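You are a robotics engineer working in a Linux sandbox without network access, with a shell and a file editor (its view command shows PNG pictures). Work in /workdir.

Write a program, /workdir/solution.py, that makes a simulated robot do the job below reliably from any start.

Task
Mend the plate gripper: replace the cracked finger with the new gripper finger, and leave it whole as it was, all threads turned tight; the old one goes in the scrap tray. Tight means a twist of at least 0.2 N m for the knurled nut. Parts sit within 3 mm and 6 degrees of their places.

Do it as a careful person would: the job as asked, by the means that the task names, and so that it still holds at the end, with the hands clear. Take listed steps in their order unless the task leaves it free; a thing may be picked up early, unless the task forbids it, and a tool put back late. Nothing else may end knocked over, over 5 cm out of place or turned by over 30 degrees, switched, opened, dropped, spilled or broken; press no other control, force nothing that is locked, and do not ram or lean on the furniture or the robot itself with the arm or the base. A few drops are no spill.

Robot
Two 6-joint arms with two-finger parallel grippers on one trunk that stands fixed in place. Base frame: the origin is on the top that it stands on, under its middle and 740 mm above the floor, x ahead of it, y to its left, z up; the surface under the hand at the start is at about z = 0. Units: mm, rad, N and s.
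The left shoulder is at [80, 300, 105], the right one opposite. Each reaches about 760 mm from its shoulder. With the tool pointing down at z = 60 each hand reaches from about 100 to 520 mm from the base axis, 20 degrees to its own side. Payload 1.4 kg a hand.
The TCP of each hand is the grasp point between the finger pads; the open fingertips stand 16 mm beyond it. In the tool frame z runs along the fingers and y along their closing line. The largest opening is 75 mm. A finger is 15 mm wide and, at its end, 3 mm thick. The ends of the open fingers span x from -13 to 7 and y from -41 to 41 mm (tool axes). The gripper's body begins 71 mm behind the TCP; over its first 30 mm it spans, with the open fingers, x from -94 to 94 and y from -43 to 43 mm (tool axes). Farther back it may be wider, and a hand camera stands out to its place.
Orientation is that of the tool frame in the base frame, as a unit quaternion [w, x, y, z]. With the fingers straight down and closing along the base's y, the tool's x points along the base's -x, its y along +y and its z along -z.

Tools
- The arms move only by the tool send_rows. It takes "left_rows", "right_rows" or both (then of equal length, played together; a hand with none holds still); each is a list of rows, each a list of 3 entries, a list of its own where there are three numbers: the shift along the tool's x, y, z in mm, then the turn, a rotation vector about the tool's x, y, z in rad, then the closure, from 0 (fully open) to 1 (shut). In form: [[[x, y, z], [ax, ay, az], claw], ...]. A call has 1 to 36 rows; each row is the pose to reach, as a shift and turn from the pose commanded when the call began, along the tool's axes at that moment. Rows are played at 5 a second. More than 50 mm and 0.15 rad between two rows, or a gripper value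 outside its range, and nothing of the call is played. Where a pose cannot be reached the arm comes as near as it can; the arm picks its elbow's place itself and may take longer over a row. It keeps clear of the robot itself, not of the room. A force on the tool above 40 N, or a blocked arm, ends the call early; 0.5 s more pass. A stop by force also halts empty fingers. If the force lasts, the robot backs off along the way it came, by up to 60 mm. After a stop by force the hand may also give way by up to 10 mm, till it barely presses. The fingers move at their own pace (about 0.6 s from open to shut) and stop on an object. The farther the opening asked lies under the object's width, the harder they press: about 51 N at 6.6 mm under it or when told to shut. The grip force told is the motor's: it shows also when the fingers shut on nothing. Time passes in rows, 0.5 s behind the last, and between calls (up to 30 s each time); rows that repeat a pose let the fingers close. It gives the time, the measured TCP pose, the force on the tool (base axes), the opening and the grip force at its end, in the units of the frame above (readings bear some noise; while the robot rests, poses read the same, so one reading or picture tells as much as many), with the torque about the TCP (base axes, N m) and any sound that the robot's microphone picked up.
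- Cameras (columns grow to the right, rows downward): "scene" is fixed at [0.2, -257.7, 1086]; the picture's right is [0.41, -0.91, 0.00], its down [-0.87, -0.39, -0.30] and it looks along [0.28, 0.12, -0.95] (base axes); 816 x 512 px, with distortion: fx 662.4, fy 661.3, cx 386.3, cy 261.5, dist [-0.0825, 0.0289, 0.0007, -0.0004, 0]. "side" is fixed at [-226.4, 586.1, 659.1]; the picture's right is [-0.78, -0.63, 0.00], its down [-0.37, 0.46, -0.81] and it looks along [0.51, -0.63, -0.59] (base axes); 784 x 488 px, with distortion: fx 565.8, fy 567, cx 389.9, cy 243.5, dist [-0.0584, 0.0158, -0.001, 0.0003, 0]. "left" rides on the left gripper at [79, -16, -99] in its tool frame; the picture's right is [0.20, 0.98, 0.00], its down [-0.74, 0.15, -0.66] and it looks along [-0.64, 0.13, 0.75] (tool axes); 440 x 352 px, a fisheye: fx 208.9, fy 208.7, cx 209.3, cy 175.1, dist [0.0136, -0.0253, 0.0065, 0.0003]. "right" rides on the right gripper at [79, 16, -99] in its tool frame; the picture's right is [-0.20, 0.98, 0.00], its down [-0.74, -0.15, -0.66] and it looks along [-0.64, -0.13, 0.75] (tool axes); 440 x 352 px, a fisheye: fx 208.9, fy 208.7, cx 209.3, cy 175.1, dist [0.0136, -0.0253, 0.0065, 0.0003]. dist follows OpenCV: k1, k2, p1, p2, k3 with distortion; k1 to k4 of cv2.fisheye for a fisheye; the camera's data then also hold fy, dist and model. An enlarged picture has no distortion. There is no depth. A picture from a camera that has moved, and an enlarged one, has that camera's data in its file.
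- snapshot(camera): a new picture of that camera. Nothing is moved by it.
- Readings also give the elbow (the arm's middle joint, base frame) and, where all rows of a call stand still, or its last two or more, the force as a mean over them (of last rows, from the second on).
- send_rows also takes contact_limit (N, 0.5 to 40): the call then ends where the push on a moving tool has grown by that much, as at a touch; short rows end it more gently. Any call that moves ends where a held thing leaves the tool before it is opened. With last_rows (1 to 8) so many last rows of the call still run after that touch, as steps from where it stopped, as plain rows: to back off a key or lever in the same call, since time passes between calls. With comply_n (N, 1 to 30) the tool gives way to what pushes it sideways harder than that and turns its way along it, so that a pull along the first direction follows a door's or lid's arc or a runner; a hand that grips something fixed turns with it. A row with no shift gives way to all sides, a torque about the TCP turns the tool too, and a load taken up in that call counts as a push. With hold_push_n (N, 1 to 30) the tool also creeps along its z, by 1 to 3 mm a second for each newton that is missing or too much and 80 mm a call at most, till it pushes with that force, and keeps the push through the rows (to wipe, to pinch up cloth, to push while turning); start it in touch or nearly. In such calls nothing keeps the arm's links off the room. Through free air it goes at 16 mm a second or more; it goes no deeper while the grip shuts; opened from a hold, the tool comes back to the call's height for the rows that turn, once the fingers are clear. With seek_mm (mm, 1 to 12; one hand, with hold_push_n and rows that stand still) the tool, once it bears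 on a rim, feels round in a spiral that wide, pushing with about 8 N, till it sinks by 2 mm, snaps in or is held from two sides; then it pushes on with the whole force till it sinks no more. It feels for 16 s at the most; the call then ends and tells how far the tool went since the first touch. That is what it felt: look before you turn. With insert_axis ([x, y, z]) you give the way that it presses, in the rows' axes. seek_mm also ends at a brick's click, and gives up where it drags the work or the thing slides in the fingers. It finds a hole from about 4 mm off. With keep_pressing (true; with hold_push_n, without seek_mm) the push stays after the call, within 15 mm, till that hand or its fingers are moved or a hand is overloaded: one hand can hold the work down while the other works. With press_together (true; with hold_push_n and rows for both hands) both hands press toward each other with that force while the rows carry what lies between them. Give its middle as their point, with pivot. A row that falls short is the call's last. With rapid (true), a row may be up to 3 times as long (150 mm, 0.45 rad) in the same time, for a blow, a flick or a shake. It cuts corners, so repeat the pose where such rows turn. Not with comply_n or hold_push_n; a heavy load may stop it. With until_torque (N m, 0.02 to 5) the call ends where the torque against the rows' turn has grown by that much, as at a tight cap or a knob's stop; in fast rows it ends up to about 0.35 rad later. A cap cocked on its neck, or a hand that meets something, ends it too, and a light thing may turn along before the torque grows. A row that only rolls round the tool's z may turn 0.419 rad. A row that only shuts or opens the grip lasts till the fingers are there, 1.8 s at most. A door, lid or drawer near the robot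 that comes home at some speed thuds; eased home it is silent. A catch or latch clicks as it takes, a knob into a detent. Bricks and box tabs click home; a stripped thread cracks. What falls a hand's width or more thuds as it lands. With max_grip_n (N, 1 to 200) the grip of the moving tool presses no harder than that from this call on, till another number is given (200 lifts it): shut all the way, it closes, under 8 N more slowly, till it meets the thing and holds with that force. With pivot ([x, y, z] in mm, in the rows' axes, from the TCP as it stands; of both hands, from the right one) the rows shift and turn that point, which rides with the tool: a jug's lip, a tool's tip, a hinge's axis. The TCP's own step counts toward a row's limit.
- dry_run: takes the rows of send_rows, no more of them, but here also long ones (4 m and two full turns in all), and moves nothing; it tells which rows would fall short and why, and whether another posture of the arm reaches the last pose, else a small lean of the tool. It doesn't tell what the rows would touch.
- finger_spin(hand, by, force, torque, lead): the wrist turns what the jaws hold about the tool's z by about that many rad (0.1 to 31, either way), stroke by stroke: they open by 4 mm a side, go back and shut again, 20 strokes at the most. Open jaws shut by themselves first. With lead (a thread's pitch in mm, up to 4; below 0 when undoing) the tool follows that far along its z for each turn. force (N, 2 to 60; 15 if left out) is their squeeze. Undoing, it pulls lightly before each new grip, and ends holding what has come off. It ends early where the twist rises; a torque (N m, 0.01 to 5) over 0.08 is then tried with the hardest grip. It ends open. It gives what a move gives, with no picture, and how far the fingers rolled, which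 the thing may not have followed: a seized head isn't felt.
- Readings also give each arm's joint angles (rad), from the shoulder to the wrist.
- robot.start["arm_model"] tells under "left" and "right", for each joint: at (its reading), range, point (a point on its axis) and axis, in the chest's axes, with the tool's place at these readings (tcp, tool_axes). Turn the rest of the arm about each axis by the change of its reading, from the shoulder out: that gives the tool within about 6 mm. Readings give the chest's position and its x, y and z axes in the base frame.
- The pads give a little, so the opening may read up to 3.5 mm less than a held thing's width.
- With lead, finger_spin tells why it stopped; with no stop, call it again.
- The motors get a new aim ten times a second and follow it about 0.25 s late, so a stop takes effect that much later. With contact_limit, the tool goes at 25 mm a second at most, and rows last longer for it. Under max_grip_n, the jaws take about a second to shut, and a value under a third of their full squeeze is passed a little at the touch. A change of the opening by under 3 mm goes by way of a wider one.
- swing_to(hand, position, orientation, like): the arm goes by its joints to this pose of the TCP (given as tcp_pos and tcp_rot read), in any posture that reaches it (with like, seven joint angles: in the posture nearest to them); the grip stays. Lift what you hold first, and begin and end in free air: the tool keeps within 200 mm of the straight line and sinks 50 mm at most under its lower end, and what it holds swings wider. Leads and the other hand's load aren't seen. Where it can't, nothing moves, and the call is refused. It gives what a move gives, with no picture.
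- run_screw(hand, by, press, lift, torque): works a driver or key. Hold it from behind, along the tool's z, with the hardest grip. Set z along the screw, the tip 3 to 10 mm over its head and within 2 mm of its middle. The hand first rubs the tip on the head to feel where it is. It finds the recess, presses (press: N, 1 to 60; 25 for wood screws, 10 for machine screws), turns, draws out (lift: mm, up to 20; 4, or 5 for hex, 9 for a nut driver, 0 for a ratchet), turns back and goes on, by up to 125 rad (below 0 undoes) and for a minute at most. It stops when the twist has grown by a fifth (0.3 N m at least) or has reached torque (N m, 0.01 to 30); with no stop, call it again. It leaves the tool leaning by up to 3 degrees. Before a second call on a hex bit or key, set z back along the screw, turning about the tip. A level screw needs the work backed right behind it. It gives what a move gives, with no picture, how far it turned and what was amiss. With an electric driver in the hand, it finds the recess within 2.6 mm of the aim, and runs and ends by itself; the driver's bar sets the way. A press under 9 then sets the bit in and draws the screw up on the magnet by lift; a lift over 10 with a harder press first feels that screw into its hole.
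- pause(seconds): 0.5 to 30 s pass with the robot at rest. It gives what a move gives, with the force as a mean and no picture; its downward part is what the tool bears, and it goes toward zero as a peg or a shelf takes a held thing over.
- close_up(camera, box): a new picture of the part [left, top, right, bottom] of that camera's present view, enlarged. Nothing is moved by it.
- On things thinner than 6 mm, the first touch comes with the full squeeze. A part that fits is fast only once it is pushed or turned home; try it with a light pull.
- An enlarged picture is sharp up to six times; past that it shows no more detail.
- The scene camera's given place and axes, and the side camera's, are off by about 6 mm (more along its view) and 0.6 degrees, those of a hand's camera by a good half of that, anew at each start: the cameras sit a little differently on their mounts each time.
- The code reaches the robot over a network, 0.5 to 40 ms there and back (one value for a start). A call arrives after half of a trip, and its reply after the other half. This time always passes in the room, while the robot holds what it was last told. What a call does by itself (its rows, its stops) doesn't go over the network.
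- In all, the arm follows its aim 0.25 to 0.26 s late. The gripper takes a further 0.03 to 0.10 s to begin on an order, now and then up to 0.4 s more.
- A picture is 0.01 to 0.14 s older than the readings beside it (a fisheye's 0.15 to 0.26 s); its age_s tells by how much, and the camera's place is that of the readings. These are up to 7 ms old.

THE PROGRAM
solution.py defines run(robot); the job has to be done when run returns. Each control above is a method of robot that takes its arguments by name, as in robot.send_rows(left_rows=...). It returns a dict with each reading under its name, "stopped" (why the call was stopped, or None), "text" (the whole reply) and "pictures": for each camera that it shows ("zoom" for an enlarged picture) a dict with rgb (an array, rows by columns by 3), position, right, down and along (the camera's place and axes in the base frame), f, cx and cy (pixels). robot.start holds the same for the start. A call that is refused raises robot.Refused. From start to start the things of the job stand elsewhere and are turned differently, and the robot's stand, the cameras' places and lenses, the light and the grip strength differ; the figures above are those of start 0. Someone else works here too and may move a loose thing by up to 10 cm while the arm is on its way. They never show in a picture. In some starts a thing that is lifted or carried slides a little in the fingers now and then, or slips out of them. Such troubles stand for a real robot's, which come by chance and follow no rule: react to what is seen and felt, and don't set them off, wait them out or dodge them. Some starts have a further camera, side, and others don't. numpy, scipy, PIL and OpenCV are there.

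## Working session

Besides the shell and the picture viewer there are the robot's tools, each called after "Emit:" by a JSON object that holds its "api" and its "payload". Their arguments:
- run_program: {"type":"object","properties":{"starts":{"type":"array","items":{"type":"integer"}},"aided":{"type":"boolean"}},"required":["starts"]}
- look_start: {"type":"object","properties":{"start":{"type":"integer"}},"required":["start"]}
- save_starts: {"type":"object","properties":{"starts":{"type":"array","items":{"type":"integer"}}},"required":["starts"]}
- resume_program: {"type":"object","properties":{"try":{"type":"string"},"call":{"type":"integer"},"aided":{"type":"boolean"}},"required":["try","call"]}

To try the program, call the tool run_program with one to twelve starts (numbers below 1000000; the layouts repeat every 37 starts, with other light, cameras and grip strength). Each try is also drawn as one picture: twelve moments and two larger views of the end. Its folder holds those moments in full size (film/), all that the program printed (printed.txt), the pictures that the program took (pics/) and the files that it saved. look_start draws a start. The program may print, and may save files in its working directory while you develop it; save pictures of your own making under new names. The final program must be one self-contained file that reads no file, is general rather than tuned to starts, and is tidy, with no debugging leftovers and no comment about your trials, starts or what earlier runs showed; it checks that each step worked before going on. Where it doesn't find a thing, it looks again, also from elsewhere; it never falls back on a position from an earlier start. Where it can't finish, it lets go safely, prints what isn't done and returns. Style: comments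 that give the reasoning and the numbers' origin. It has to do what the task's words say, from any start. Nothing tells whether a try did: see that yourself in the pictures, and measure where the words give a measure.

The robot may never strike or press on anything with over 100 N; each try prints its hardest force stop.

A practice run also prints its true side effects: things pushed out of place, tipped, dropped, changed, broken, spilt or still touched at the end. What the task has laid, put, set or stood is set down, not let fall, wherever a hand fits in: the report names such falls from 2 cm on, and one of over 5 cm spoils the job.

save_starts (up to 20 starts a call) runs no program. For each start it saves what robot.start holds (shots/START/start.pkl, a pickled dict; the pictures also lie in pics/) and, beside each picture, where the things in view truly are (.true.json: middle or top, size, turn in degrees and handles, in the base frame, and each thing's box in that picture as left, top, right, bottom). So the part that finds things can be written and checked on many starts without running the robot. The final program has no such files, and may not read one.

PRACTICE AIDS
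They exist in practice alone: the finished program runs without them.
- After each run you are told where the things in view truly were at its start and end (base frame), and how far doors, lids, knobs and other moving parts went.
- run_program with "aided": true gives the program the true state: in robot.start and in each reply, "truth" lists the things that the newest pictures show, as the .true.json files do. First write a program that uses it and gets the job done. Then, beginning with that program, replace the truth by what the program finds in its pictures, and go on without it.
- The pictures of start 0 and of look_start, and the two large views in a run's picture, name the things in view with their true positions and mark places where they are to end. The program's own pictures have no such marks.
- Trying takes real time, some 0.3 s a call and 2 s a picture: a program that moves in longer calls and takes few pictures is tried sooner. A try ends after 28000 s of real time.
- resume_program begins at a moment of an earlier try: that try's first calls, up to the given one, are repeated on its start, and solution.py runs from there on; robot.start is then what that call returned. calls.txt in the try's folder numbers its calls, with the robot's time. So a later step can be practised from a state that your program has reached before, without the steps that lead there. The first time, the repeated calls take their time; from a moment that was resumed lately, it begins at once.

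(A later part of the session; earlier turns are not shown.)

```bash
cd /workdir; cat src/a_geom.py src/c_models.py src/d_arm.py
```

```text
from contextlib import suppress
from functools import partial
from itertools import islice

import cv2
import numpy as np
from scipy.optimize import least_squares, linprog
from scipy.spatial import ConvexHull
from scipy.spatial.transform import Rotation

inv = np.linalg.inv
norm = np.linalg.norm


class Trouble(Exception):
    """A step that could not be done; the text says which."""


class Lost(Exception):
    """The things given are not where they were thought to be; with none, the whole bench needs a look."""


# ---------------------------------------------------------------- geometry
# A pose is a 4 x 4 matrix; lengths are in mm and angles in rad.

def turn(vector):
    return Rotation.from_rotvec(vector).as_matrix()


def pose(position=(0, 0, 0), rotation=np.eye(3)):
    T = np.eye(4)
    T[:3, :3], T[:3, 3] = rotation, position
    return T


def flat(x, y, z, yaw=0.0):
    """The pose of a thing that lies level."""
    return pose((x, y, z), turn([0, 0, yaw]))


def nudge(step):
    """The pose of a shift and a rotation vector, given as six numbers."""
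    return pose(step[:3], turn(step[3:]))


def twist(T):
    """The inverse of nudge."""
    return np.r_[T[:3, 3], Rotation.from_matrix(T[:3, :3]).as_rotvec()]


def gap(A, B):
    """Shift and turn from pose A to pose B, in base axes."""
    return twist(pose(B[:3, 3] - A[:3, 3], B[:3, :3] @ A[:3, :3].T))


def moved(T, step):
    """The inverse of gap."""
    return pose(T[:3, 3] + step[:3], turn(step[3:]) @ T[:3, :3])


def adjoint(T):
    """Turns a small motion in a pose's own axes into one in the outer axes, about their origin."""
    A = np.kron(np.eye(2), T[:3, :3])
    A[:3, 3:] = np.cross(T[:3, 3], T[:3, :3].T).T
    return A


def raised(T, height):
    return pose((0, 0, height)) @ T


def apply(T, points):
    return np.asarray(points, float) @ T[:3, :3].T + T[:3, 3]


def unit(v):
    return v / (norm(v, axis=-1, keepdims=True) + 1e-12)


def wrapped(angle):
    return (angle + np.pi) % (2 * np.pi) - np.pi


def heading(T):
    return np.arctan2(T[1, 0], T[0, 0])


def roll_of(T):
    """How far a pose is rolled from level about its own x axis."""
    return np.arctan2(T[2, 1], T[2, 2])


def backed(tool, distance):
    return tool @ pose((0, 0, -distance))


def tilt(T):
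    """The angle between a pose's z axis and the vertical."""
    return np.arccos(min(1.0, abs(T[2, 2])))


def downward(position, yaw=0.0, pitch=0.0):
    """A tool that points down, with its camera looking towards yaw. With pitch the
    fingertips lean that way too, about the line along which the jaws close."""
    return pose(position, turn([0, 0, yaw]) @ turn([0, np.pi - pitch, 0]))


# ---------------------------------------------------------------- the things
# Sizes were measured by fitting these solids to pictures taken from all round; they hold to
# about 0.2 mm. Colours (top, side) are rough: only the way in which they change at an edge counts.

TABLE = (120, 142, 165)
STEEL = ((205, 198, 182), (140, 134, 120))
PLATE = ((140, 135, 120), (105, 100, 90))
RED = ((205, 62, 52), (140, 35, 28))
BLACK = ((30, 29, 27), (26, 25, 23))
KNOB = ((62, 60, 56), (38, 36, 34))
CASTING = ((68, 65, 60), (48, 46, 42))
RAIL = ((170, 165, 155), (80, 76, 70))
WHITE = ((248, 243, 230), (150, 146, 135))
YELLOW = ((225, 165, 30), (200, 145, 25))
BLUE = ((60, 115, 195), (35, 80, 160))
BROWN = ((165, 100, 68), (115, 65, 42))
PAPER = (235, 225, 200)
GRIPPER = ((42, 41, 40), (42, 41, 40))
DARK_LEVEL = 40  # added before ratios are taken, so that grain in dark parts doesn't count

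SPAN = 116.0  # between the two studs
PIN = -22.0   # the locating pin, from its stud
HEAD, TIP = -10.0, -135.0  # of a finger, likewise
FINGER_SEAT, CLAMP_SEAT, NUT_SEAT = 36.6, 47.3, 57.0  # heights of the parts' undersides
FINGER_THICK, CLAMP_THICK, NUT_HEIGHT = 10.7, 9.7, 17.4
STUD_TOP, PIN_TOP = 70.0, 56.0
TRAY_FLOOR, REST_TOP = 4.0, 17.0
NUT_GRIP = 18.5


def prism(outline, z0, z1):
    return np.array([[x, y, z] for z in (z0, z1) for x, y in outline], float)


def box(x0, x1, y0, y1, z0, z1):
    return prism([(x0, y0), (x1, y0), (x1, y1), (x0, y1)], z0, z1)


def lathe(x, y, *rings, sides=16):
    """A round solid about (x, y), from (radius, height) pairs."""
    return np.array([[x + r * np.cos(a), y + r * np.sin(a), z] for r, z in rings
                     for a in np.arange(sides) * 2 * np.pi / sides])


def hole(x, radius, z, colour):
    """A hole is drawn as a dark spot."""
    return lathe(x, 0, (radius, z - 0.02), (radius, z + 0.02)), (colour, colour)


def rounded(x0, x1, y0, y1, z0, z1, r):
    """A box whose upright and upper edges are rounded."""
    centres = [(x1 - r, y1 - r), (x0 + r, y1 - r), (x0 + r, y0 + r), (x1 - r, y0 + r)]
    rings = [(r, z0)] + [(r * np.cos(e), z1 - r + r * np.sin(e)) for e in np.arange(4) * np.pi / 6]
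    return np.array([[x + out * np.cos(a), y + out * np.sin(a), z] for out, z in rings
                     for k, (x, y) in enumerate(centres) for a in (2 * k + np.arange(3)) * np.pi / 4])


# Each loose part has its origin in its underside, on the stud's axis, and x away from the finger's tip.

def finger_solids(body, pad):
    return [(prism([(11.4, -12.2), (11.4, 12.2), (-30, 12.2), (-40.2, 7.05), (-32.7, -11.95)], 0, FINGER_THICK), body),
            (prism([(-32.7, -11.95), (-40.2, 7.05), (-135, 7.05), (-135, -1.95), (-120, -8.9)], 0, FINGER_THICK), body),
            (box(-132, -98.1, 7.05, 10.9, 1.8, 9.4), pad)] + [
        hole(x, 3.6, z, (45, 38, 34)) for x in (0, PIN) for z in (0, FINGER_THICK)]


def clamp_solids():
    return [(box(-32.7, 10.7, -12.6, 12.6, 0, CLAMP_THICK), RED),
            hole(0, 3.8, CLAMP_THICK, (70, 18, 15)), hole(PIN, 3.8, CLAMP_THICK, (70, 18, 15))]


def nut_solids():
    return [(lathe(0, 0, (12.9, 4.3), (12.9, 16.6), (12.2, NUT_HEIGHT), sides=24), KNOB),
            (lathe(0, 0, (8, 0), (8, 4.3)), KNOB), hole(0, 3.2, NUT_HEIGHT, (18, 17, 16))]


def lifted(solids, height):
    return [(corners + [0, 0, height], colours) for corners, colours in solids]


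def unit_solids():
    """The plate gripper without its nuts and what comes off. Its origin is on the table, under the stud of the
    side to be mended; x points to the motor and y to the other stud."""
    def across(x0, x1, y, z0, z1):
        return box(x0, x1, y, SPAN - y, z0, z1)

    both = [(box(-33.7, 13.3, -13.65, 13.65, 27.5, FINGER_SEAT), BLACK),
            (lathe(-93.1, -21.95, (4, 6.8), (4, 7)), WHITE)]
    sound = lifted(finger_solids(WHITE, BLUE), FINGER_SEAT) + lifted(clamp_solids(), CLAMP_SEAT)
    pins = [(lathe(x, 0, (3, FINGER_SEAT), (3, top - 1.3), (1.8, top), sides=12), STEEL)
            for x, top in ((0, STUD_TOP), (PIN, PIN_TOP))]
    return both + pins + [(corners * [1, -1, 1] + [0, SPAN, 0], colours) for corners, colours in both + sound] + [
        (across(-123, 153.6, -31.8, 0, 6.8), PLATE), (across(-116.2, -103.95, -27.1, 6.8, 35.2), WHITE),
        (across(-23.2, 30.6, -20.95, 6.8, 19.1), CASTING), (across(-20.2, -13.1, -18.3, 19.1, 26), RAIL),
        (across(-0.05, 6.95, -18.3, 19.1, 26), RAIL), (rounded(30.8, 112.8, 14, SPAN - 14, 8.8, 62, 5.1), YELLOW),
        (across(141.2, 150.3, 8.8, 6.8, 74.9), (PLATE[0], (80, 76, 68)))]


def rest_solids():
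    return [(box(-75, 75, -30, 30, 0, 5), STEEL)] + [(box(x, x + 10, -30, 30, 5, REST_TOP), STEEL) for x in (-50, 45)]


def tray_solids():
    """Its walls lean outward by 3 mm, and its corners are cut."""
    def ring(inset, z):
        corner = np.array([[95, 49], [89, 55]]) - inset * np.array([[1, 0.4], [0.4, 1]])
        return prism(np.vstack([corner, corner[::-1] * [-1, 1], -corner, corner[::-1] * [1, -1]]), z, z)[:8]

    rings = np.array([ring(0, 30), ring(3, 30), ring(3, 0), ring(6, 0)])
    return [(prism(rings[3, :, :2], 0, TRAY_FLOOR), RED)] + [(rings[:, [k - 1, k]].reshape(-1, 3), RED) for k in range(8)]


def leaflet_solids():
    """An A3 board that leans back on a stand; x points away from the reader."""
    board = [[x, y, z] for x, z in ((-94, 2), (-91, 0), (50, 267), (53, 265)) for y in (-210, 210)]
    stand = [[x, y, z] for x, z in ((-88, 0), (96, 0), (30, 215)) for y in (-150, 150)]
    return [(np.array(board, float), (PAPER, PAPER)), (np.array(stand, float), (TABLE, TABLE))]


def robot_solids():
    """The robot's post, the plates that its arms stand on, and the room round their bases that the
    arms themselves keep out of; in the base frame."""
    return [(lathe(0, 0, (42, 0), (42, 30)), PLATE), (lathe(0, 0, (25, 30), (25, 300)), GRIPPER)] + [
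        solid for y in (-300, 300) for solid in ((box(25, 97, y - 100, y + 100, 0, 12), PLATE),
                                                 (lathe(60, y, (68, 0), (68, 220)), GRIPPER))]


def jaw_solids(opening):
    """The robot's own two jaws, in tool axes."""
    kink = [[7.85, -0.3, -13.4], [7.85, 6.85, -13.4], [-16.9, 0, -1], [-16.9, 4.85, -1]]
    tip = [[7.55, 0, 13.8], [7.55, 2.2, 13.8], [-3.5, 0, 14.25], [-3.5, 1.6, 14.25]]
    root = [[7.45, 1.75, -55], [7.45, 24.45, -55], [14.85, 1.75, -67], [14.85, 19.6, -67]]
    back = [[-65.5, y, z] for y in (3.1, 17.6) for z in (-57, -67)]
    return [((np.array(corners) + [0, opening / 2, 0]) * [1, side, 1], GRIPPER)
            for side in (1, -1) for corners in (tip + kink, kink + root + back)]


PALM = [(box(-75, 20, -50, 50, -100, -69), GRIPPER)]


def body_solids(eye):
    """The gripper's body as the task gives it, and its camera, at eye, on a stalk."""
    camera = np.vstack([box(-17, 17, -17, 17, -17, 17) + eye, [[0, 0, -190]]])
    return [(box(-94, 22, -50, 50, -190, -71), GRIPPER), (camera, GRIPPER)]


# ---------------------------------------------------------------- an arm

# How far each joint stays behind its aim on account of friction, going up and going down (rad).
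# These are means over long free moves; each arm refines them as it goes.
FRICTION = np.array([[0.006, 0.020, 0.013, 0.014, 0.016, 0.014],
                     [-0.006, -0.021, -0.021, -0.014, -0.015, -0.013]])
JOINTS = [0, 1, 3, 4, 5, 6]  # the third of the seven readings is no joint on this arm
LEVER = np.array([1, 1, 1, 150, 150, 150])  # weighs a turn as the shift that it makes 150 mm away
ROW = np.array([42, 0.135])  # a row may be 50 mm and 0.15 rad long
PAD_GIVE = 3.5  # the opening may read so much less than what is held


class Arm:
    """Moves one hand to true poses, although its joints rub and its readings are off.

    Friction: every joint is aimed beyond its goal by as much as it stays behind.
    Readings: the true pose is that of the joints plus an offset each, on a base that is
    shifted a little. A Kalman filter learns these twelve numbers from the hand's camera.
    """

    def __init__(self, robot, side):
        self.robot, self.side = robot, side
        model, chest = robot.start["arm_model"][side], np.array(robot.start["chest position"])
        self.zero = np.array(model["at"])[JOINTS]
        self.points = np.array(model["point"])[JOINTS] + chest
        self.axes = unit(np.array(model["axis"])[JOINTS])
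        self.zero_tool = pose(model["tcp"] + chest, Rotation.from_matrix(np.array(model["tool_axes"]).T).as_matrix())
        self.base = self.points[0] * [1, 1, 0]
        # Room at the stops for the friction's lead; the elbow is straight at 0.24 and is kept bent.
        self.low, self.high = np.array(model["range"])[JOINTS].T + [[0.035], [-0.035]]
        self.low[2] = 0.55
        self.friction = FRICTION.copy()
        self.error = np.zeros(12)
        self.doubt = np.diag(np.r_[[0.04] * 6, 12, 12, 2, 0.005, 0.005, 0.015] ** 2)
        self.claw, self.load, self.calibrated = 0.0, None, False
        self.read(robot.start)
        self.aim = None  # the joint angles of the commanded pose
        self.lens = View(robot.start["pictures"][side])
        self.eye = inv(self.read_tool) @ self.lens.pose  # the camera's pose in tool axes
        self.body = Shape(body_solids(self.eye[:3, 3]), 12).points
        self.jaw = Shape(jaw_solids(0)[:2], 5).points

    # -- kinematics

    def links(self, q):
        """The tool's pose at joint angles q, with a point on each joint's axis and the axes."""
        T, points, axes = np.eye(4), [], []
        for point, axis, angle in zip(self.points, self.axes, q - self.zero):
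            points.append(apply(T, point))
            axes.append(T[:3, :3] @ axis)
            R = cv2.Rodrigues(axis * angle)[0]
            T = T @ pose(point - R @ point, R)
        return T @ self.zero_tool, np.array(points), np.array(axes)

    def jacobian(self, q):
        T, points, axes = self.links(q)
        return np.c_[np.cross(axes, T[:3, 3] - points), axes].T

    def tool(self, q=None):
        """The true pose of the tool, at the present readings or at q."""
        return nudge(self.error[6:]) @ self.links((self.q if q is None else q) + self.error[:6])[0]

    def camera(self):
        return self.tool() @ self.eye

    def height(self):
        return self.tool()[2, 3]

    def bearing(self, point):
        return np.arctan2(point[1] - self.base[1], point[0] - self.base[0])

    def distance(self, point):
        return norm((point - self.base)[:2])

    def solids(self):
        """A rough hull of the arm as it stands, to tell what it hides."""
        T, points, _ = self.links(self.q)
        cube = box(-35, 35, -35, 35, -35, 35)
        return [(np.vstack([a + cube, b + cube]), WHITE) for a, b in zip(points[1:], points[2:])] + [
            (apply(T, corners), colours) for corners, colours in body_solids(self.eye[:3, 3]) + jaw_solids(self.opening)]

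    def hull(self, opening):
        """Points on the edges of the hand, in tool axes."""
        jaw = self.jaw + [0, opening / 2, 0]
        return np.vstack([jaw, jaw * [1, -1, 1], self.body])

    def joints(self, T, near=None, lean=False):
        """Readings at which the tool truly has pose T, or None where there are none.
        With lean, the tool may tilt by up to half a radian where the reach needs it."""
        if near is None:  # the first joint sets the bearing, and the last one takes it out of the yaw
            bearing = self.bearing(T[:3, 3])
            near = np.r_[bearing, self.zero[1:5], wrapped(bearing - heading(T) + np.pi)]
        goal = inv(nudge(self.error[6:])) @ T
        weight = np.array([1, 1, 1, 10, 10, 150]) if lean else LEVER

        def off(q):
            return gap(goal, self.links(q + self.error[:6])[0])

        def slope(q):
            J = self.jacobian(q + self.error[:6])
            J[3:] -= np.cross(off(q)[3:], J[3:], axis=0) / 2  # turns don't simply add while some tilt is left
            return weight[:, None] * J

        fit = least_squares(lambda q: weight * off(q), np.clip(near, self.low + 1e-6, self.high - 1e-6), slope,
                            bounds=(self.low, self.high), xtol=1e-4, ftol=1e-3, max_nfev=40)
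        return fit.x if norm(fit.fun) < (5 if lean else 0.3) else None

    def between(self, a, b, step):
        """Joint angles from a to b, in steps that move the hand by about that many mm."""
        n = int(norm(LEVER * (self.jacobian((a + b) / 2) @ (b - a))) / step) + 1
        return [a + (b - a) * (i + 1) / n for i in range(n)]

    def read(self, reply):
        """Takes in a reply. The joints read to 0.1 degree only; the tool's pose refines them."""
        side = self.side
        self.read_tool = pose(reply[side + "_tcp_pos"],
                              Rotation.from_quat(np.roll(reply[side + "_tcp_rot"], -1)).as_matrix())
        q = np.array(reply[side + "_joint angles"])[JOINTS]
        weight = 1 / np.array([0.12] * 3 + [0.001] * 3)
        A = np.vstack([weight[:, None] * self.jacobian(q), np.eye(6) / 0.0006])
        b = np.r_[weight * gap(self.links(q)[0], self.read_tool), np.zeros(6)]
        self.q = q + np.linalg.lstsq(A, b, rcond=None)[0]
        self.opening = reply[side + "_gripper_width"]
        self.torque = np.array(reply[side + "_torque"]) @ self.read_tool[:3, 2]  # about the tool's z
        self.pressing = reply[side + "_contact_force"][2] > 11  # downward; in free air friction shows as up to 7 N

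    def learn(self, tool, noise):
        """Takes in a true pose of the tool that was seen, with its covariance (base axes)."""
        # The gears have about 0.2 degree of play, so a part of each offset is new every time.
        self.doubt[:6, :6] += np.eye(6) * 0.003 ** 2
        now = self.tool()
        H = np.c_[self.jacobian(self.q + self.error[:6]), np.eye(6)]
        H[:3, 9:] = np.cross(np.eye(3), now[:3, 3]).T
        gain = self.doubt @ H.T @ inv(H @ self.doubt @ H.T + noise)
        self.error += gain @ gap(now, tool)
        self.doubt -= gain @ H @ self.doubt

    # -- motion

    def anchor(self):
        """Rows count from the commanded pose, which no reading tells: this sets it to the present one."""
        self.aim = np.clip(self.q, self.low, self.high)
        T = self.links(self.aim)[0]
        with suppress(self.robot.Refused):  # close to the robot's body; the stop there has set it nearly so
            self.read(self.robot.swing_to(hand=self.side, position=T[:3, 3].tolist(),
                                          orientation=np.roll(Rotation.from_matrix(T[:3, :3]).as_quat(), 1).tolist()))

    def send(self, aims, hold=1, **options):
        """Plays a list of joint aims as rows; gives the reason where they were stopped."""
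        if self.aim is None:
            self.anchor()
        longest = ROW * (3 if options.get("rapid") else 1)
        poses, last = [], self.aim
        for aim in aims:
            step = gap(self.links(last)[0], self.links(aim)[0])
            n = int(max([norm(step[:3]), norm(step[3:])] / longest)) + 1
            poses += [last + (aim - last) * (i + 1) / n for i in range(n)]
            last = aim
        poses += [last] * hold
        stopped = None
        while poses and not stopped:
            part, poses = poses[:36], poses[36:]
            back = inv(self.links(self.aim)[0])
            steps = [twist(back @ self.links(q)[0]) for q in part]
            rows = [[s[:3].tolist(), s[3:].tolist(), self.claw] for s in steps]
            reply = self.robot.send_rows(**{self.side + "_rows": rows}, **options)
            self.read(reply)
            self.aim = part[-1]
            stopped = reply["stopped"] or ("out of reach" if "out of reach" in reply["text"] else None)
        if stopped:
            self.anchor()
        if self.load and self.opening < self.held_width - PAD_GIVE:
            thing = self.load
            thing.T, thing.holder, self.load = thing.where(), None, None
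            raise Lost(thing)
        return stopped

    def follow(self, path, hold=1, **options):
        """Goes through joint angles, each joint aimed ahead by its friction in the way that it goes."""
        aims, last, self.way = [], self.q, np.zeros(6)
        for q in path:
            moving = np.abs(q - last) > 0.0004
            self.way = np.where(moving, np.sign(q - last), self.way)
            lead = np.select([self.way > 0, self.way < 0], self.friction, self.friction.mean(0))
            if not aims:  # take up the friction first, so that all joints set off together
                aims.append(last + lead)
            aims.append(q + lead)
            last = np.where(moving, q, last)
        return self.send(aims, hold, **options)

    def through(self, poses, lean=False):
        """Joint angles for poses that follow on from the present one."""
        path = [self.q]
        for T in poses:
            q = self.joints(T, path[-1], lean)
            path.append(self.joints(T, path[-1], True) if q is None else q)
            if path[-1] is None:
                raise Trouble("a place is out of the %s arm's reach" % self.side)
        return path[1:]

    def go(self, goal, speed=60, hold=1):
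        """Goes along the straight line to a pose, at that many mm a second."""
        start = self.tool()
        step = gap(start, goal)
        n = int(max(norm(step[:3]) / (speed * 0.2), norm(step[3:]) / 0.11)) + 1
        return self.follow(self.through([moved(start, step * (i + 1) / n) for i in range(n)]), hold)

    def settle(self, goal, tolerance=0.5, tries=4):
        """Brings the tool to rest on a pose nearby, unless it presses on something."""
        target = self.through([goal])
        for _ in range(tries):
            off = gap(self.tool(), goal)
            if self.pressing or norm(off[:3]) < tolerance and norm(off[3:]) < 0.015 * tolerance:
                break
            before = self.q
            if self.follow(target):
                break
            for j in np.flatnonzero(self.way):
                row, lag = int(self.way[j] < 0), self.aim[j] - self.q[j]
                if (self.q - before)[j] * self.way[j] > 0.001 or abs(lag) > abs(self.friction[row, j]):
                    self.friction[row, j] += 0.8 * (lag - self.friction[row, j])
            self.friction = np.clip(self.friction / FRICTION, 0.4, 1.6) * FRICTION

    def rock(self, angle):
        """Rolls the wrist to and fro, and keeps pressing as it does."""
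        self.send([self.aim + [0, 0, 0, 0, 0, roll * angle] for roll in (0.5, 1, 1, 0.3, -0.3, -1, -1, -0.5, 0)])

    def relax(self):
        """Stops pushing, so that the hand stays where it is when it lets go."""
        self.send([self.q], 0)

    def grip(self, opening):
        """Sets the jaws, with the arm at rest."""
        self.claw = float(np.clip(1 - opening / 75, 0, 1))
        self.send([], 3)
```

```bash
cd /workdir; cat src/e_eyes.py
```

```text
# ---------------------------------------------------------------- looking

def spots(view, camera, colour, size):
    """The pixels round which a patch of that colour, about size mm wide, is likeliest.
    Light and glare change how far a colour lies from the table's, but hardly in which direction."""
    uv = view.pixels(apply(inv(camera), TABLE_GRID))
    columns, rows = uv[view.shows(uv)].astype(int).T
    way = tone(colour, 0.75) - tone(TABLE, 0.75)  # brightness counts less than hue
    seen = (tone(view.rgb, 0.75) - tone(np.median(view.rgb[rows, columns], axis=0), 0.75)) / norm(way)
    along = seen @ unit(way)
    like = np.maximum(np.minimum(along, 1) - norm(seen - along[..., None] * unit(way), axis=-1), 0)
    return peaks(like, size * view.f / camera[2, 3])


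def peaks(picture, size):
    soft = cv2.GaussianBlur(picture, (0, 0), max(0.8, size / 3), borderType=cv2.BORDER_CONSTANT)
    width = 2 * int(max(size / 2, 4)) + 1
    rows, columns = np.nonzero((soft >= cv2.dilate(soft, np.ones((width, width)))) & (soft > 0.03))
    return np.c_[columns, rows][np.argsort(-soft[rows, columns])]


def on_level(view, camera, uv, height):
    """Where the ray of a pixel meets a level plane; camera is the camera's true pose."""
    ray = camera[:3, :3] @ view.rays(uv)[0]
    return camera[:3, 3] + ray * (height - camera[2, 3]) / min(ray[2], -1e-3)


def convincing(fit, thing, share):
    """Does a fit have the thing's colours, that share of its outline, and more than a scrap of it in sight?"""
    return fit.hued and fit.share > share and fit.count > len(thing.shape.points) / 12


# The part of the table that the arms can work on.
TABLE_GRID = np.array([[x, y, 0] for x in range(80, 561, 20) for y in range(-480, 481, 20)], float)
CHANGE = 0.08   # in log colour; the scene's grain makes less than that
JAW_ROOM = 18   # 9 mm a side allow for the arm's errors away from the plate gripper
TIGHT_ROOM = 8  # will do for a part that the hand's camera has just measured


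class Thing:
    """A shape with its pose in the base frame, or in the tool's while a hand holds it.
    margin is the room to leave for what is not known of its place."""

    def __init__(self, name, solids, spacing, margin=0.0, glossy=False):
        self.name, self.solids, self.shape, self.margin = name, solids, Shape(solids, spacing, glossy), margin
        self.T, self.holder = None, None

    def where(self):
        return self.T if self.holder is None else self.holder.tool() @ self.T

    def centre(self):
        return apply(self.where(), self.shape.middle)


class Part(Thing):
    """A thing that belongs at pose seat on the plate gripper. It can lie on the table with any of the rolls
    about its x axis, the right way up first. It is held at one of the points holds, with the TCP at one of the
    heights above that, and with one of the yaws; the best of each come first."""

    def __init__(self, name, solids, colour, seat, rolls, holds, heights, yaws):
        super().__init__(name, solids, 2.0, glossy=True)
        self.colour, self.seat, self.holds, self.heights, self.yaws = colour, seat, holds, heights, yaws
        self.stances = [self.lying(roll) for roll in rolls]
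        self.first_place = None  # where its middle was in the first picture of the whole bench
        self.misses = 0          # how often in a row a hand has failed to pick it up
        self.unscrewed = 0.0     # of a nut: how far above its seat it is, by the count of its turns

    def lying(self, roll):
        """Its pose with that roll, on the ground, about the origin."""
        rolled = apply(nudge([0, 0, 0, roll, 0, 0]), self.shape.corners)
        return nudge(np.r_[-(rolled.max(0) + rolled.min(0))[:2] / 2, -rolled[:, 2].min(), roll, 0, 0])

    def stance(self):
        """The stance nearest to its present pose."""
        return max(self.stances, key=lambda stance: stance[2, :3] @ self.where()[2, :3])

    def grips(self):
        """The tool's poses on it, in groups that are equally good; after a miss another hold comes first.
        A leaning tool reaches farther out and nearer to the arm's base. A part that lies aslant may be
        taken upright all the same, and rolls straight in the jaws."""
        square, actual = roll_of(self.stance()), roll_of(self.where())
        aslant = abs(wrapped(actual - square))
        rolls = [square] if aslant < 0.1 else [actual] if aslant < 0.35 else [square, actual]
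        return [[nudge([*hold, -roll, 0, 0]) @ downward((0, 0, height), yaw, lean) for yaw in yaws]
                for hold in np.roll(self.holds, -self.misses, 0) for yaws in self.yaws
                for lean in (0, 0.25, -0.25, 0.5, -0.5) for height in self.heights for roll in rolls]

    def width(self, grip):
        """What the jaws, which are 15 mm wide, hold at that grip."""
        points = apply(inv(grip), self.shape.points)
        return np.ptp(points[np.abs(points[:, 0]) < 7.5, 1])


class Bench:
    """What is known of the things on the table, and the ways of finding out more."""

    def __init__(self, robot):
        self.robot = robot
        self.arms = [Arm(robot, "right"), Arm(robot, "left")]
        self.unit = Thing("plate gripper", unit_solids(), 3.0)
        self.rest = Thing("spares rest", rest_solids(), 3.0, 1)
        self.tray = Thing("scrap tray", tray_solids(), 4.0, 2)
        self.leaflet = Thing("leaflet", leaflet_solids(), 10.0, 15)
        self.fixtures = Thing("robot", robot_solids(), 50.0, 10)
        self.fixtures.T = np.eye(4)
        # The jaws' tips are 14 mm beyond the TCP: they stay 4.5 mm above the nut's underside and 2 mm
        # above the clamp's. A finger is best held at its centre of mass, and deep in the jaws where there
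        # is room below it.
        quarter, ends = np.pi / 2, (0, np.pi)
        self.nut, self.other_nut = [
            Part(name, nut_solids(), KNOB[0], flat(0, y, NUT_SEAT), (0, quarter, np.pi), [(0, 0, 9)], [NUT_GRIP - 9],
                 [np.arange(12) * np.pi / 6]) for name, y in (("knurled nut", 0), ("other knurled nut", SPAN))]
        self.clamp = Part("clamp", clamp_solids(), RED[0], flat(0, 0, CLAMP_SEAT), (0, quarter),
                          [(PIN / 2, 0, CLAMP_THICK / 2)], [11.3], [ends, (quarter, -quarter)])
        holds = [(x, y, FINGER_THICK / 2) for x, y in ((-57.5, -2), (-70, -2), (-48, -2), (-88, -1.5), (HEAD, 0))]
        self.old, self.new = [
            Part(name, finger_solids(body, pad), body[0], flat(0, 0, FINGER_SEAT), (0, quarter, -quarter, np.pi),
                 holds, [3, 10.8], [ends])
            for name, body, pad in (("cracked finger", STEEL, BROWN), ("new finger", WHITE, BLUE))]
        self.parts = [self.nut, self.clamp, self.old, self.new]
        self.things = [self.unit, self.other_nut, self.fixtures, self.leaflet, self.tray, self.rest] + self.parts
        self.missing = set()  # the things that were not where they were thought to be
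        self.scene = View(robot.start["pictures"]["scene"])
        self.overhead = self.scene.pose  # the scene camera's true pose
        self.first_scene = self.scene    # what later pictures are compared with

    def seat(self, part):
        return self.unit.T @ part.seat

    def on_stud(self, T):
        return norm((T - self.unit.T)[:2, 3]) < 5 and FINGER_SEAT - 5 < T[2, 3] < STUD_TOP + 5

    def seated(self, part, height=0.0):
        """Is it on its stud and its pin, and down to that height? The nut is round, so its yaw doesn't count."""
        off = twist(inv(raised(self.seat(part), height)) @ part.where())
        return norm(off[:2]) < 2.5 and off[2] < 2 and (tilt(part.where()) if part is self.nut else norm(off[3:])) < 0.07

    def standing(self, besides=None):
        return [t for t in self.things if t.T is not None and not t.holder and t is not besides]

    def around(self, camera, subject, arm=None):
        """What may hide the subject or lie behind it, in the axes of an arm's camera or the scene's."""
        back = inv(camera)
        others = [(t.shape, back @ t.where()) for t in self.things
                  if t.T is not None and t not in (subject, self.fixtures)]
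        if arm:
            return others + [(Shape(jaw_solids(arm.opening) + PALM, 500), inv(arm.eye))]
        return others + [(Shape(a.solids(), 500), back) for a in self.arms]

    def picture(self, camera):
        return View(self.robot.snapshot(camera=camera)["pictures"][camera])

    def enlarged(self, points, arm=None, grain=0.67):
        """An enlarged picture of some points, given in the axes of an arm's camera or the scene's, with
        pixels grain mm wide. Finer ones would only show what the solids leave out, such as the nut's knurls."""
        lens = arm.lens if arm else self.scene
        size, uv = np.array(lens.rgb.shape[1::-1]), lens.pixels(points)
        low = np.clip(uv.min(0) - 20, 0, size - 70)
        box = np.r_[low, np.clip(uv.max(0) + 20, low + 70, size)].astype(int).tolist()
        picture = self.robot.close_up(camera=arm.side if arm else "scene", box=box)["pictures"]["zoom"]
        return View(picture, points[:, 2].mean() / grain)

    # -- with the scene camera

    def hunt(self, thing, shape, point, stances, reach):
        """The best fit of a shape within reach mm of a point, at any yaw. A stance is its pose about that point."""
        back = inv(self.overhead)
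        radius = norm(apply(stances[0], shape.corners)[:, :2], axis=1).max()
        view = self.enlarged(apply(back, point + lathe(0, 0, (radius + reach / 2, 0))))
        n = int(np.pi * radius * view.f / (4.5 * norm(apply(back, point)))) + 1  # its ends are within 4.5 px of a guess
        guesses = [back @ flat(*point, 2 * np.pi * k / n) @ stance for stance in stances for k in range(n)]
        # The camera's given place is off by about 8 mm and 0.01 rad until the plate gripper has been seen.
        spread = [20, 20, 8, 0.01, 0.01, 0.2] if thing is self.unit else [20, 20, 2, 0.01, 0.01, 0.2]
        return best_fit(view, shape, guesses, back @ pose(point), reach, spread,
                        self.around(self.overhead, thing), self.overhead[2, :3])

    def search(self, thing, colour, size, mark, reach, shape=None):
        """Finds a thing that stands on the table by a patch of colour, size mm wide, at its point mark."""
        view = self.picture("scene")
        parts = [part.shape for part in self.parts]  # they may lie on it
        others = [other for other in self.around(self.overhead, thing) if other[0] not in parts]
        best, tried = None, 0
        for uv in spots(view, self.overhead, colour, size):
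            point = on_level(view, self.overhead, uv, mark[2])
            patch = view.rays(uv + lattice(2, 1) * size / 5 * view.f / self.overhead[2, 3])
            hidden = np.isfinite(cast(others, patch, self.overhead[2, :3])[0]).mean()
            if hidden > 0.75 or norm((TABLE_GRID - point)[:, :2], axis=1).min() > 150:
                continue
            fit, tried = self.hunt(thing, shape or thing.shape, point, [pose(-np.array(mark))], reach), tried + 1
            # The thing itself shows over half of its outline, and anything else under a third or only a scrap.
            if fit and fit.share > 0.42 and fit.count > 50 and (best is None or fit.worth > best.worth):
                best = fit
            if tried == 10 or best and best.share > 0.6:
                break
        if best:
            thing.T = self.rested(thing, self.overhead @ best.T)
            if thing is self.unit:
                self.overhead = thing.T @ inv(best.T)
        return best is not None

    def find_unit(self):
        whole = self.unit.solids + [(apply(part.seat, corners), colours) for part in (
            self.old, self.clamp, self.nut, self.other_nut) for corners, colours in part.solids]
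        return self.search(self.unit, YELLOW[0], 80, (72, SPAN / 2, 62), 30, Shape(whole, 10))

    def find_leaflet(self):
        return self.search(self.leaflet, PAPER, 250, (-20, 0, 135), 150)

    def find_tray(self):
        return self.search(self.tray, RED[0], 110, (0, 0, 15), 40)

    def find_rest(self):
        return self.search(self.rest, WHITE[0], 60, (0, 0, 5), 45)

    def find_spare(self):
        """The new finger belongs on the rest's rails; if it isn't there, the bench round it is searched."""
        if not self.find_rest():
            return False
        self.new.first_place = self.rest.T[:3, 3] + [0, 0, REST_TOP]
        fit = self.hunt(self.new, self.new.shape, self.new.first_place, self.new.stances[:1], 10)
        if fit and fit.share > 0.4:
            self.new.T = self.overhead @ fit.T
            return True
        return self.find_part(self.new, raised(self.rest.T, REST_TOP) @ self.new.stances[0])

    def rested(self, part, T, may_roll=True):
        """Where a part comes to lie that is let down at pose T: its middle sinks as low as it can."""
        if part not in self.parts:
            return flat(*T[:2, 3], 0, heading(T))
        if self.on_stud(T) and T[2, 2] > 0.9:
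            return T
        middle, points = apply(T, part.shape.middle), apply(T, part.shape.points)
        aside, level = points[:, :2] - middle[:2], turn([0, 0, heading(T)])
        # Seen from far above, and 2 mm within its outline, lest it is hung on something that it lies next to.
        above = pose((*middle[:2], 1e4))
        rays = unit(np.c_[aside - 2 * unit(aside), np.full(len(points), -1e4)])
        under = [(t.shape, inv(above) @ t.T) for t in self.standing(part) if t is not self.fixtures]
        ground = np.maximum(1e4 + cast(under, rays, np.array([0, 0, 1]))[0] * rays[:, 2], 0)
        rise, along, across = linprog([1, 0, 0], -np.c_[np.ones(len(points)), aside @ level[:2, :2]], points[:, 2] - ground,
                                      bounds=[(None, None), (-0.6, 0.6), (-0.6 * may_roll, 0.6 * may_roll)]).x
        return pose(middle + [0, 0, rise], turn(level @ np.arctan([across, -along, 0]))) @ pose(-middle) @ T

    def tumbled(self, part, T):
        """The ways in which a part may lie along the line of pose T, also leaning on something next to it."""
        x, y, _ = apply(T, part.shape.middle)
        leans = (0, 0.5, -0.5) if self.room(apply(T, part.shape.points), part) < 10 else (0,)
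        return [self.rested(part, flat(x, y, 0, heading(T) + yaw) @ part.lying(roll_of(stance) + lean), lean == 0)
                for yaw in (0, np.pi) for stance in part.stances for lean in leans]

    def confirm(self, thing, guesses, slant=0.02):
        """The best fit of a thing in the scene's picture, within 12 mm of one of some poses."""
        back = inv(self.overhead)
        frame = back @ flat(*apply(guesses[0], thing.shape.middle), heading(guesses[0]))
        view = self.enlarged(np.vstack([apply(back @ T, thing.shape.corners) for T in guesses]))
        fit = best_fit(view, thing.shape, [back @ T for T in guesses], frame, 12, [8, 8, 2, slant, slant / 2, 0.1],
                       self.around(self.overhead, thing), self.overhead[2, :3], most=10)
        return fit if fit and convincing(fit, thing, 0.5) else None

    def mistaken(self, part, fit, change):
        """Does a fit show something else: a known part, or what has been there from the start?"""
        middle = apply(fit.T, part.shape.middle)
        known = [other.centre() for other in self.standing(part) if other in self.parts] + [self.other_nut.centre()]
        uv = self.scene.pixels(apply(fit.T, np.vstack(part.shape.cores))).astype(np.float32)
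        same = np.median(cv2.remap(change, uv[:, :1], uv[:, 1:], cv2.INTER_LINEAR)) < CHANGE
        return (norm(np.cross(apply(inv(self.overhead), known), unit(middle)), axis=1).min() < 7
                or same and norm(apply(self.overhead, middle) - part.first_place) > 60)

    def clues(self, part, near, view, change):
        """Points where the scene has changed or shows a part's colour, the nearest to a point first."""
        size = np.ptp(part.shape.corners[:, 0]) / 2
        uv = np.vstack([peaks(np.minimum(change, 0.5) - CHANGE, size * view.f / self.overhead[2, 3]),
                        spots(view, self.overhead, part.colour, size)])
        points, origin = [near], self.overhead[:3, 3]
        if len(uv):
            depth = cast(self.around(self.overhead, part), view.rays(uv), self.overhead[2, :3])[0]
            rays = view.rays(uv) @ self.overhead[:3, :3].T
            seen = origin + rays * np.minimum(depth, -origin[2] / rays[:, 2])[:, None]
            for point in sorted(seen[seen[:, 2] < 80], key=lambda point: norm(point - near)):
                if norm((np.array(points) - point)[:, :2], axis=1).min() > size / 2:
                    points.append(point)
        return points[:12]

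    def find_part(self, part, last):
        """Finds a part that was last at that pose: it may have fallen or been moved."""
        seated = norm((last - self.unit.T)[:2, 3]) < 30 and self.confirm(part, [self.seat(part)])
        found = [(seated.worth, seated)] if seated else []
        view = self.picture("scene")
        change = norm(tone(view.rgb, 0) - tone(self.first_scene.rgb, 0), axis=-1)
        for point in self.clues(part, apply(last, part.shape.middle), view, change):
            if any(fit.share > 0.75 for _, fit in found):
                break
            level = self.rested(part, flat(*point, heading(last)) @ part.stances[0])
            point = np.r_[point[:2], apply(level, part.shape.middle)[2] - part.shape.middle[2]]
            fit = self.hunt(part, part.shape, point, part.stances, 10 + np.ptp(part.shape.corners[:, 0]) / 4)
            if not fit or fit.share < 0.3:
                continue
            if convincing(fit, part, 0.75) and not self.mistaken(part, fit, change):
                found.append((0.6 * fit.worth, fit))
            # How it can lie depends on where it is, which each round tells better; so each is trusted more.
            for slant, trust in ((0.15, 0.75), (0.04, 0.95)):
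                closer = self.confirm(part, self.tumbled(part, self.overhead @ fit.T), slant)
                if closer and not self.mistaken(part, closer, change):
                    fit = closer
                    found.append((trust * fit.worth, fit))
        if found:
            part.T = self.overhead @ max(found, key=lambda entry: entry[0])[1].T
            # The clamp's two ends look alike; it has hardly turned by more than a quarter.
            if part is self.clamp and part.T[2, 2] > 0.8 and part.T[:3, 0] @ last[:3, 0] < 0:
                part.T = part.T @ flat(PIN, 0, 0, np.pi)
        return bool(found)

    # -- with a hand's camera

    def calibrate_eye(self, arm):
        """Finds the hand camera's place on its mount from the outline of the open jaws."""
        given = inv(arm.eye)
        view = self.enlarged(apply(given, [[0, -45, -25], [0, 45, -25], [-30, 0, 0], [30, 0, 20]]), arm, 0.5)
        jaws, palm = Shape(jaw_solids(75), 2), [(Shape(PALM, 500), given)]
        # It is off by about 2 mm across its view and 5 mm along it, which is 4 % of the jaws' distance.
        guess = slide(Outline(view, jaws, given, palm, -given[:3, 2]), given, 0.08, scales=np.arange(0.85, 1.16, 0.03))
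        fit = Fit([view], jaws, guess, given, [2.5, 2.5, 6] + [0.006] * 3, np.eye(4), palm, -given[:3, 2])
        if fit.share > 0.75:  # one jaw alone would give a half
            arm.eye = inv(fit.T)
        return fit.share > 0.75

    def locate(self, arm, close_views):
        """Corrects the arm's pose by the plate gripper, which is screwed down and level."""
        camera = arm.camera()
        prior = inv(camera) @ self.unit.T
        others, up = self.around(camera, self.unit, arm), prior[:3, 2]
        if len(Outline(arm.lens, self.unit.shape, prior, others, up).points) < 200:
            return False
        view = self.picture(arm.side)
        outline = Outline(view, self.unit.shape, prior, others, up)
        # An arm's readings are up to 6 degrees off at first, and under 2 once it has seen the unit.
        searches = [(0.04,)] * arm.calibrated + [(0.16, (-0.08, 0, 0.08), (0.93, 1, 1.07))]
        for search in searches:
            fit = Fit([view] + close_views, self.unit.shape, slide(outline, prior, *search), prior,
                      [20] * 3 + [0.1] * 3, prior, others, up)
            if fit.share > 0.55:
                tool = self.unit.T @ inv(fit.T) @ inv(arm.eye)
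                G = adjoint(pose(-tool[:3, 3]) @ self.unit.T)
                arm.learn(tool, G @ inv(fit.info + np.eye(6) * 1e-3) @ G.T + np.diag([0.1] * 3 + [0.001] * 3) ** 2)
                return True
        return False

    def measure(self, arm, thing, view):
        """Fits a thing to the hand's picture, near where it is thought to lie or to be held."""
        camera = arm.camera()
        T, prior = inv(camera) @ thing.where(), None
        # The picture tells little of a small part's distance, so what is known besides has to fix that.
        if thing.holder:  # it may have slid a little along the pads or pivoted between them
            frame, prior = inv(arm.eye) @ nudge([0, 0, 0, np.pi / 2, 0, 0]), inv(arm.eye) @ thing.held
            spread = [3, 1, 1, 0.03, 0.03, 0.03] if thing is self.nut else [3, 1.5, 1.5, 0.04, 0.04, 0.15]
        elif self.on_stud(thing.T):
            frame, prior, spread = T, T, [0.6, 0.6, 4, 0.03, 0.03, 0.05]
        else:
            frame, spread = inv(camera) @ pose(thing.centre()), [8, 8, 1, 0.02, 0.02, 0.15]
        step = 3 / norm(np.ptp(thing.shape.corners, axis=0) / 2)  # moves its ends by 3 mm
        turns = [0] if thing is self.nut else range(-4, 5)
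        guesses = [frame @ flat(0, 0, 0, k * step) @ inv(frame) @ T for k in turns]
        others, up = self.around(camera, thing, arm), camera[2, :3]
        fit = best_fit(view, thing.shape, guesses, frame, 12, spread, others, up, prior)
        if thing in self.parts and not (fit and fit.share > (0.45 if thing is self.nut else 0.8)):
            # It may have slid or tumbled farther. That is believed where it fits the picture much better.
            free = best_fit(view, thing.shape, guesses, frame, 12, [10] * 3 + [0.2] * 3, others, up)
            if free and free.hued and (not fit or free.share > fit.share + 0.12 and free.count > fit.count):
                fit, thing.held = free, arm.eye @ free.T
        # Half of a finger fits its own mirror image. The nut's knurls and the tray's rim spoil a part of their outlines.
        if not (fit and fit.hued and fit.share > (0.45 if thing in (self.nut, self.tray) else 0.57)):
            return False
        thing.T = (arm.eye if thing.holder else camera) @ fit.T
        return True

    def look(self, arm, thing=None):
        """Sets an arm, and a thing, right by the hand's camera; tells whether that or else the unit was seen."""
        arm.read(self.robot.pause(seconds=0.5))  # the arm creeps on by up to 2 mm after a move
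        if not thing:
            return self.locate(arm, [])
        view = self.enlarged(apply(inv(arm.camera()) @ thing.where(), thing.shape.corners), arm, 0.5 + thing.margin / 3)
        self.locate(arm, [view])
        return self.measure(arm, thing, view)
```

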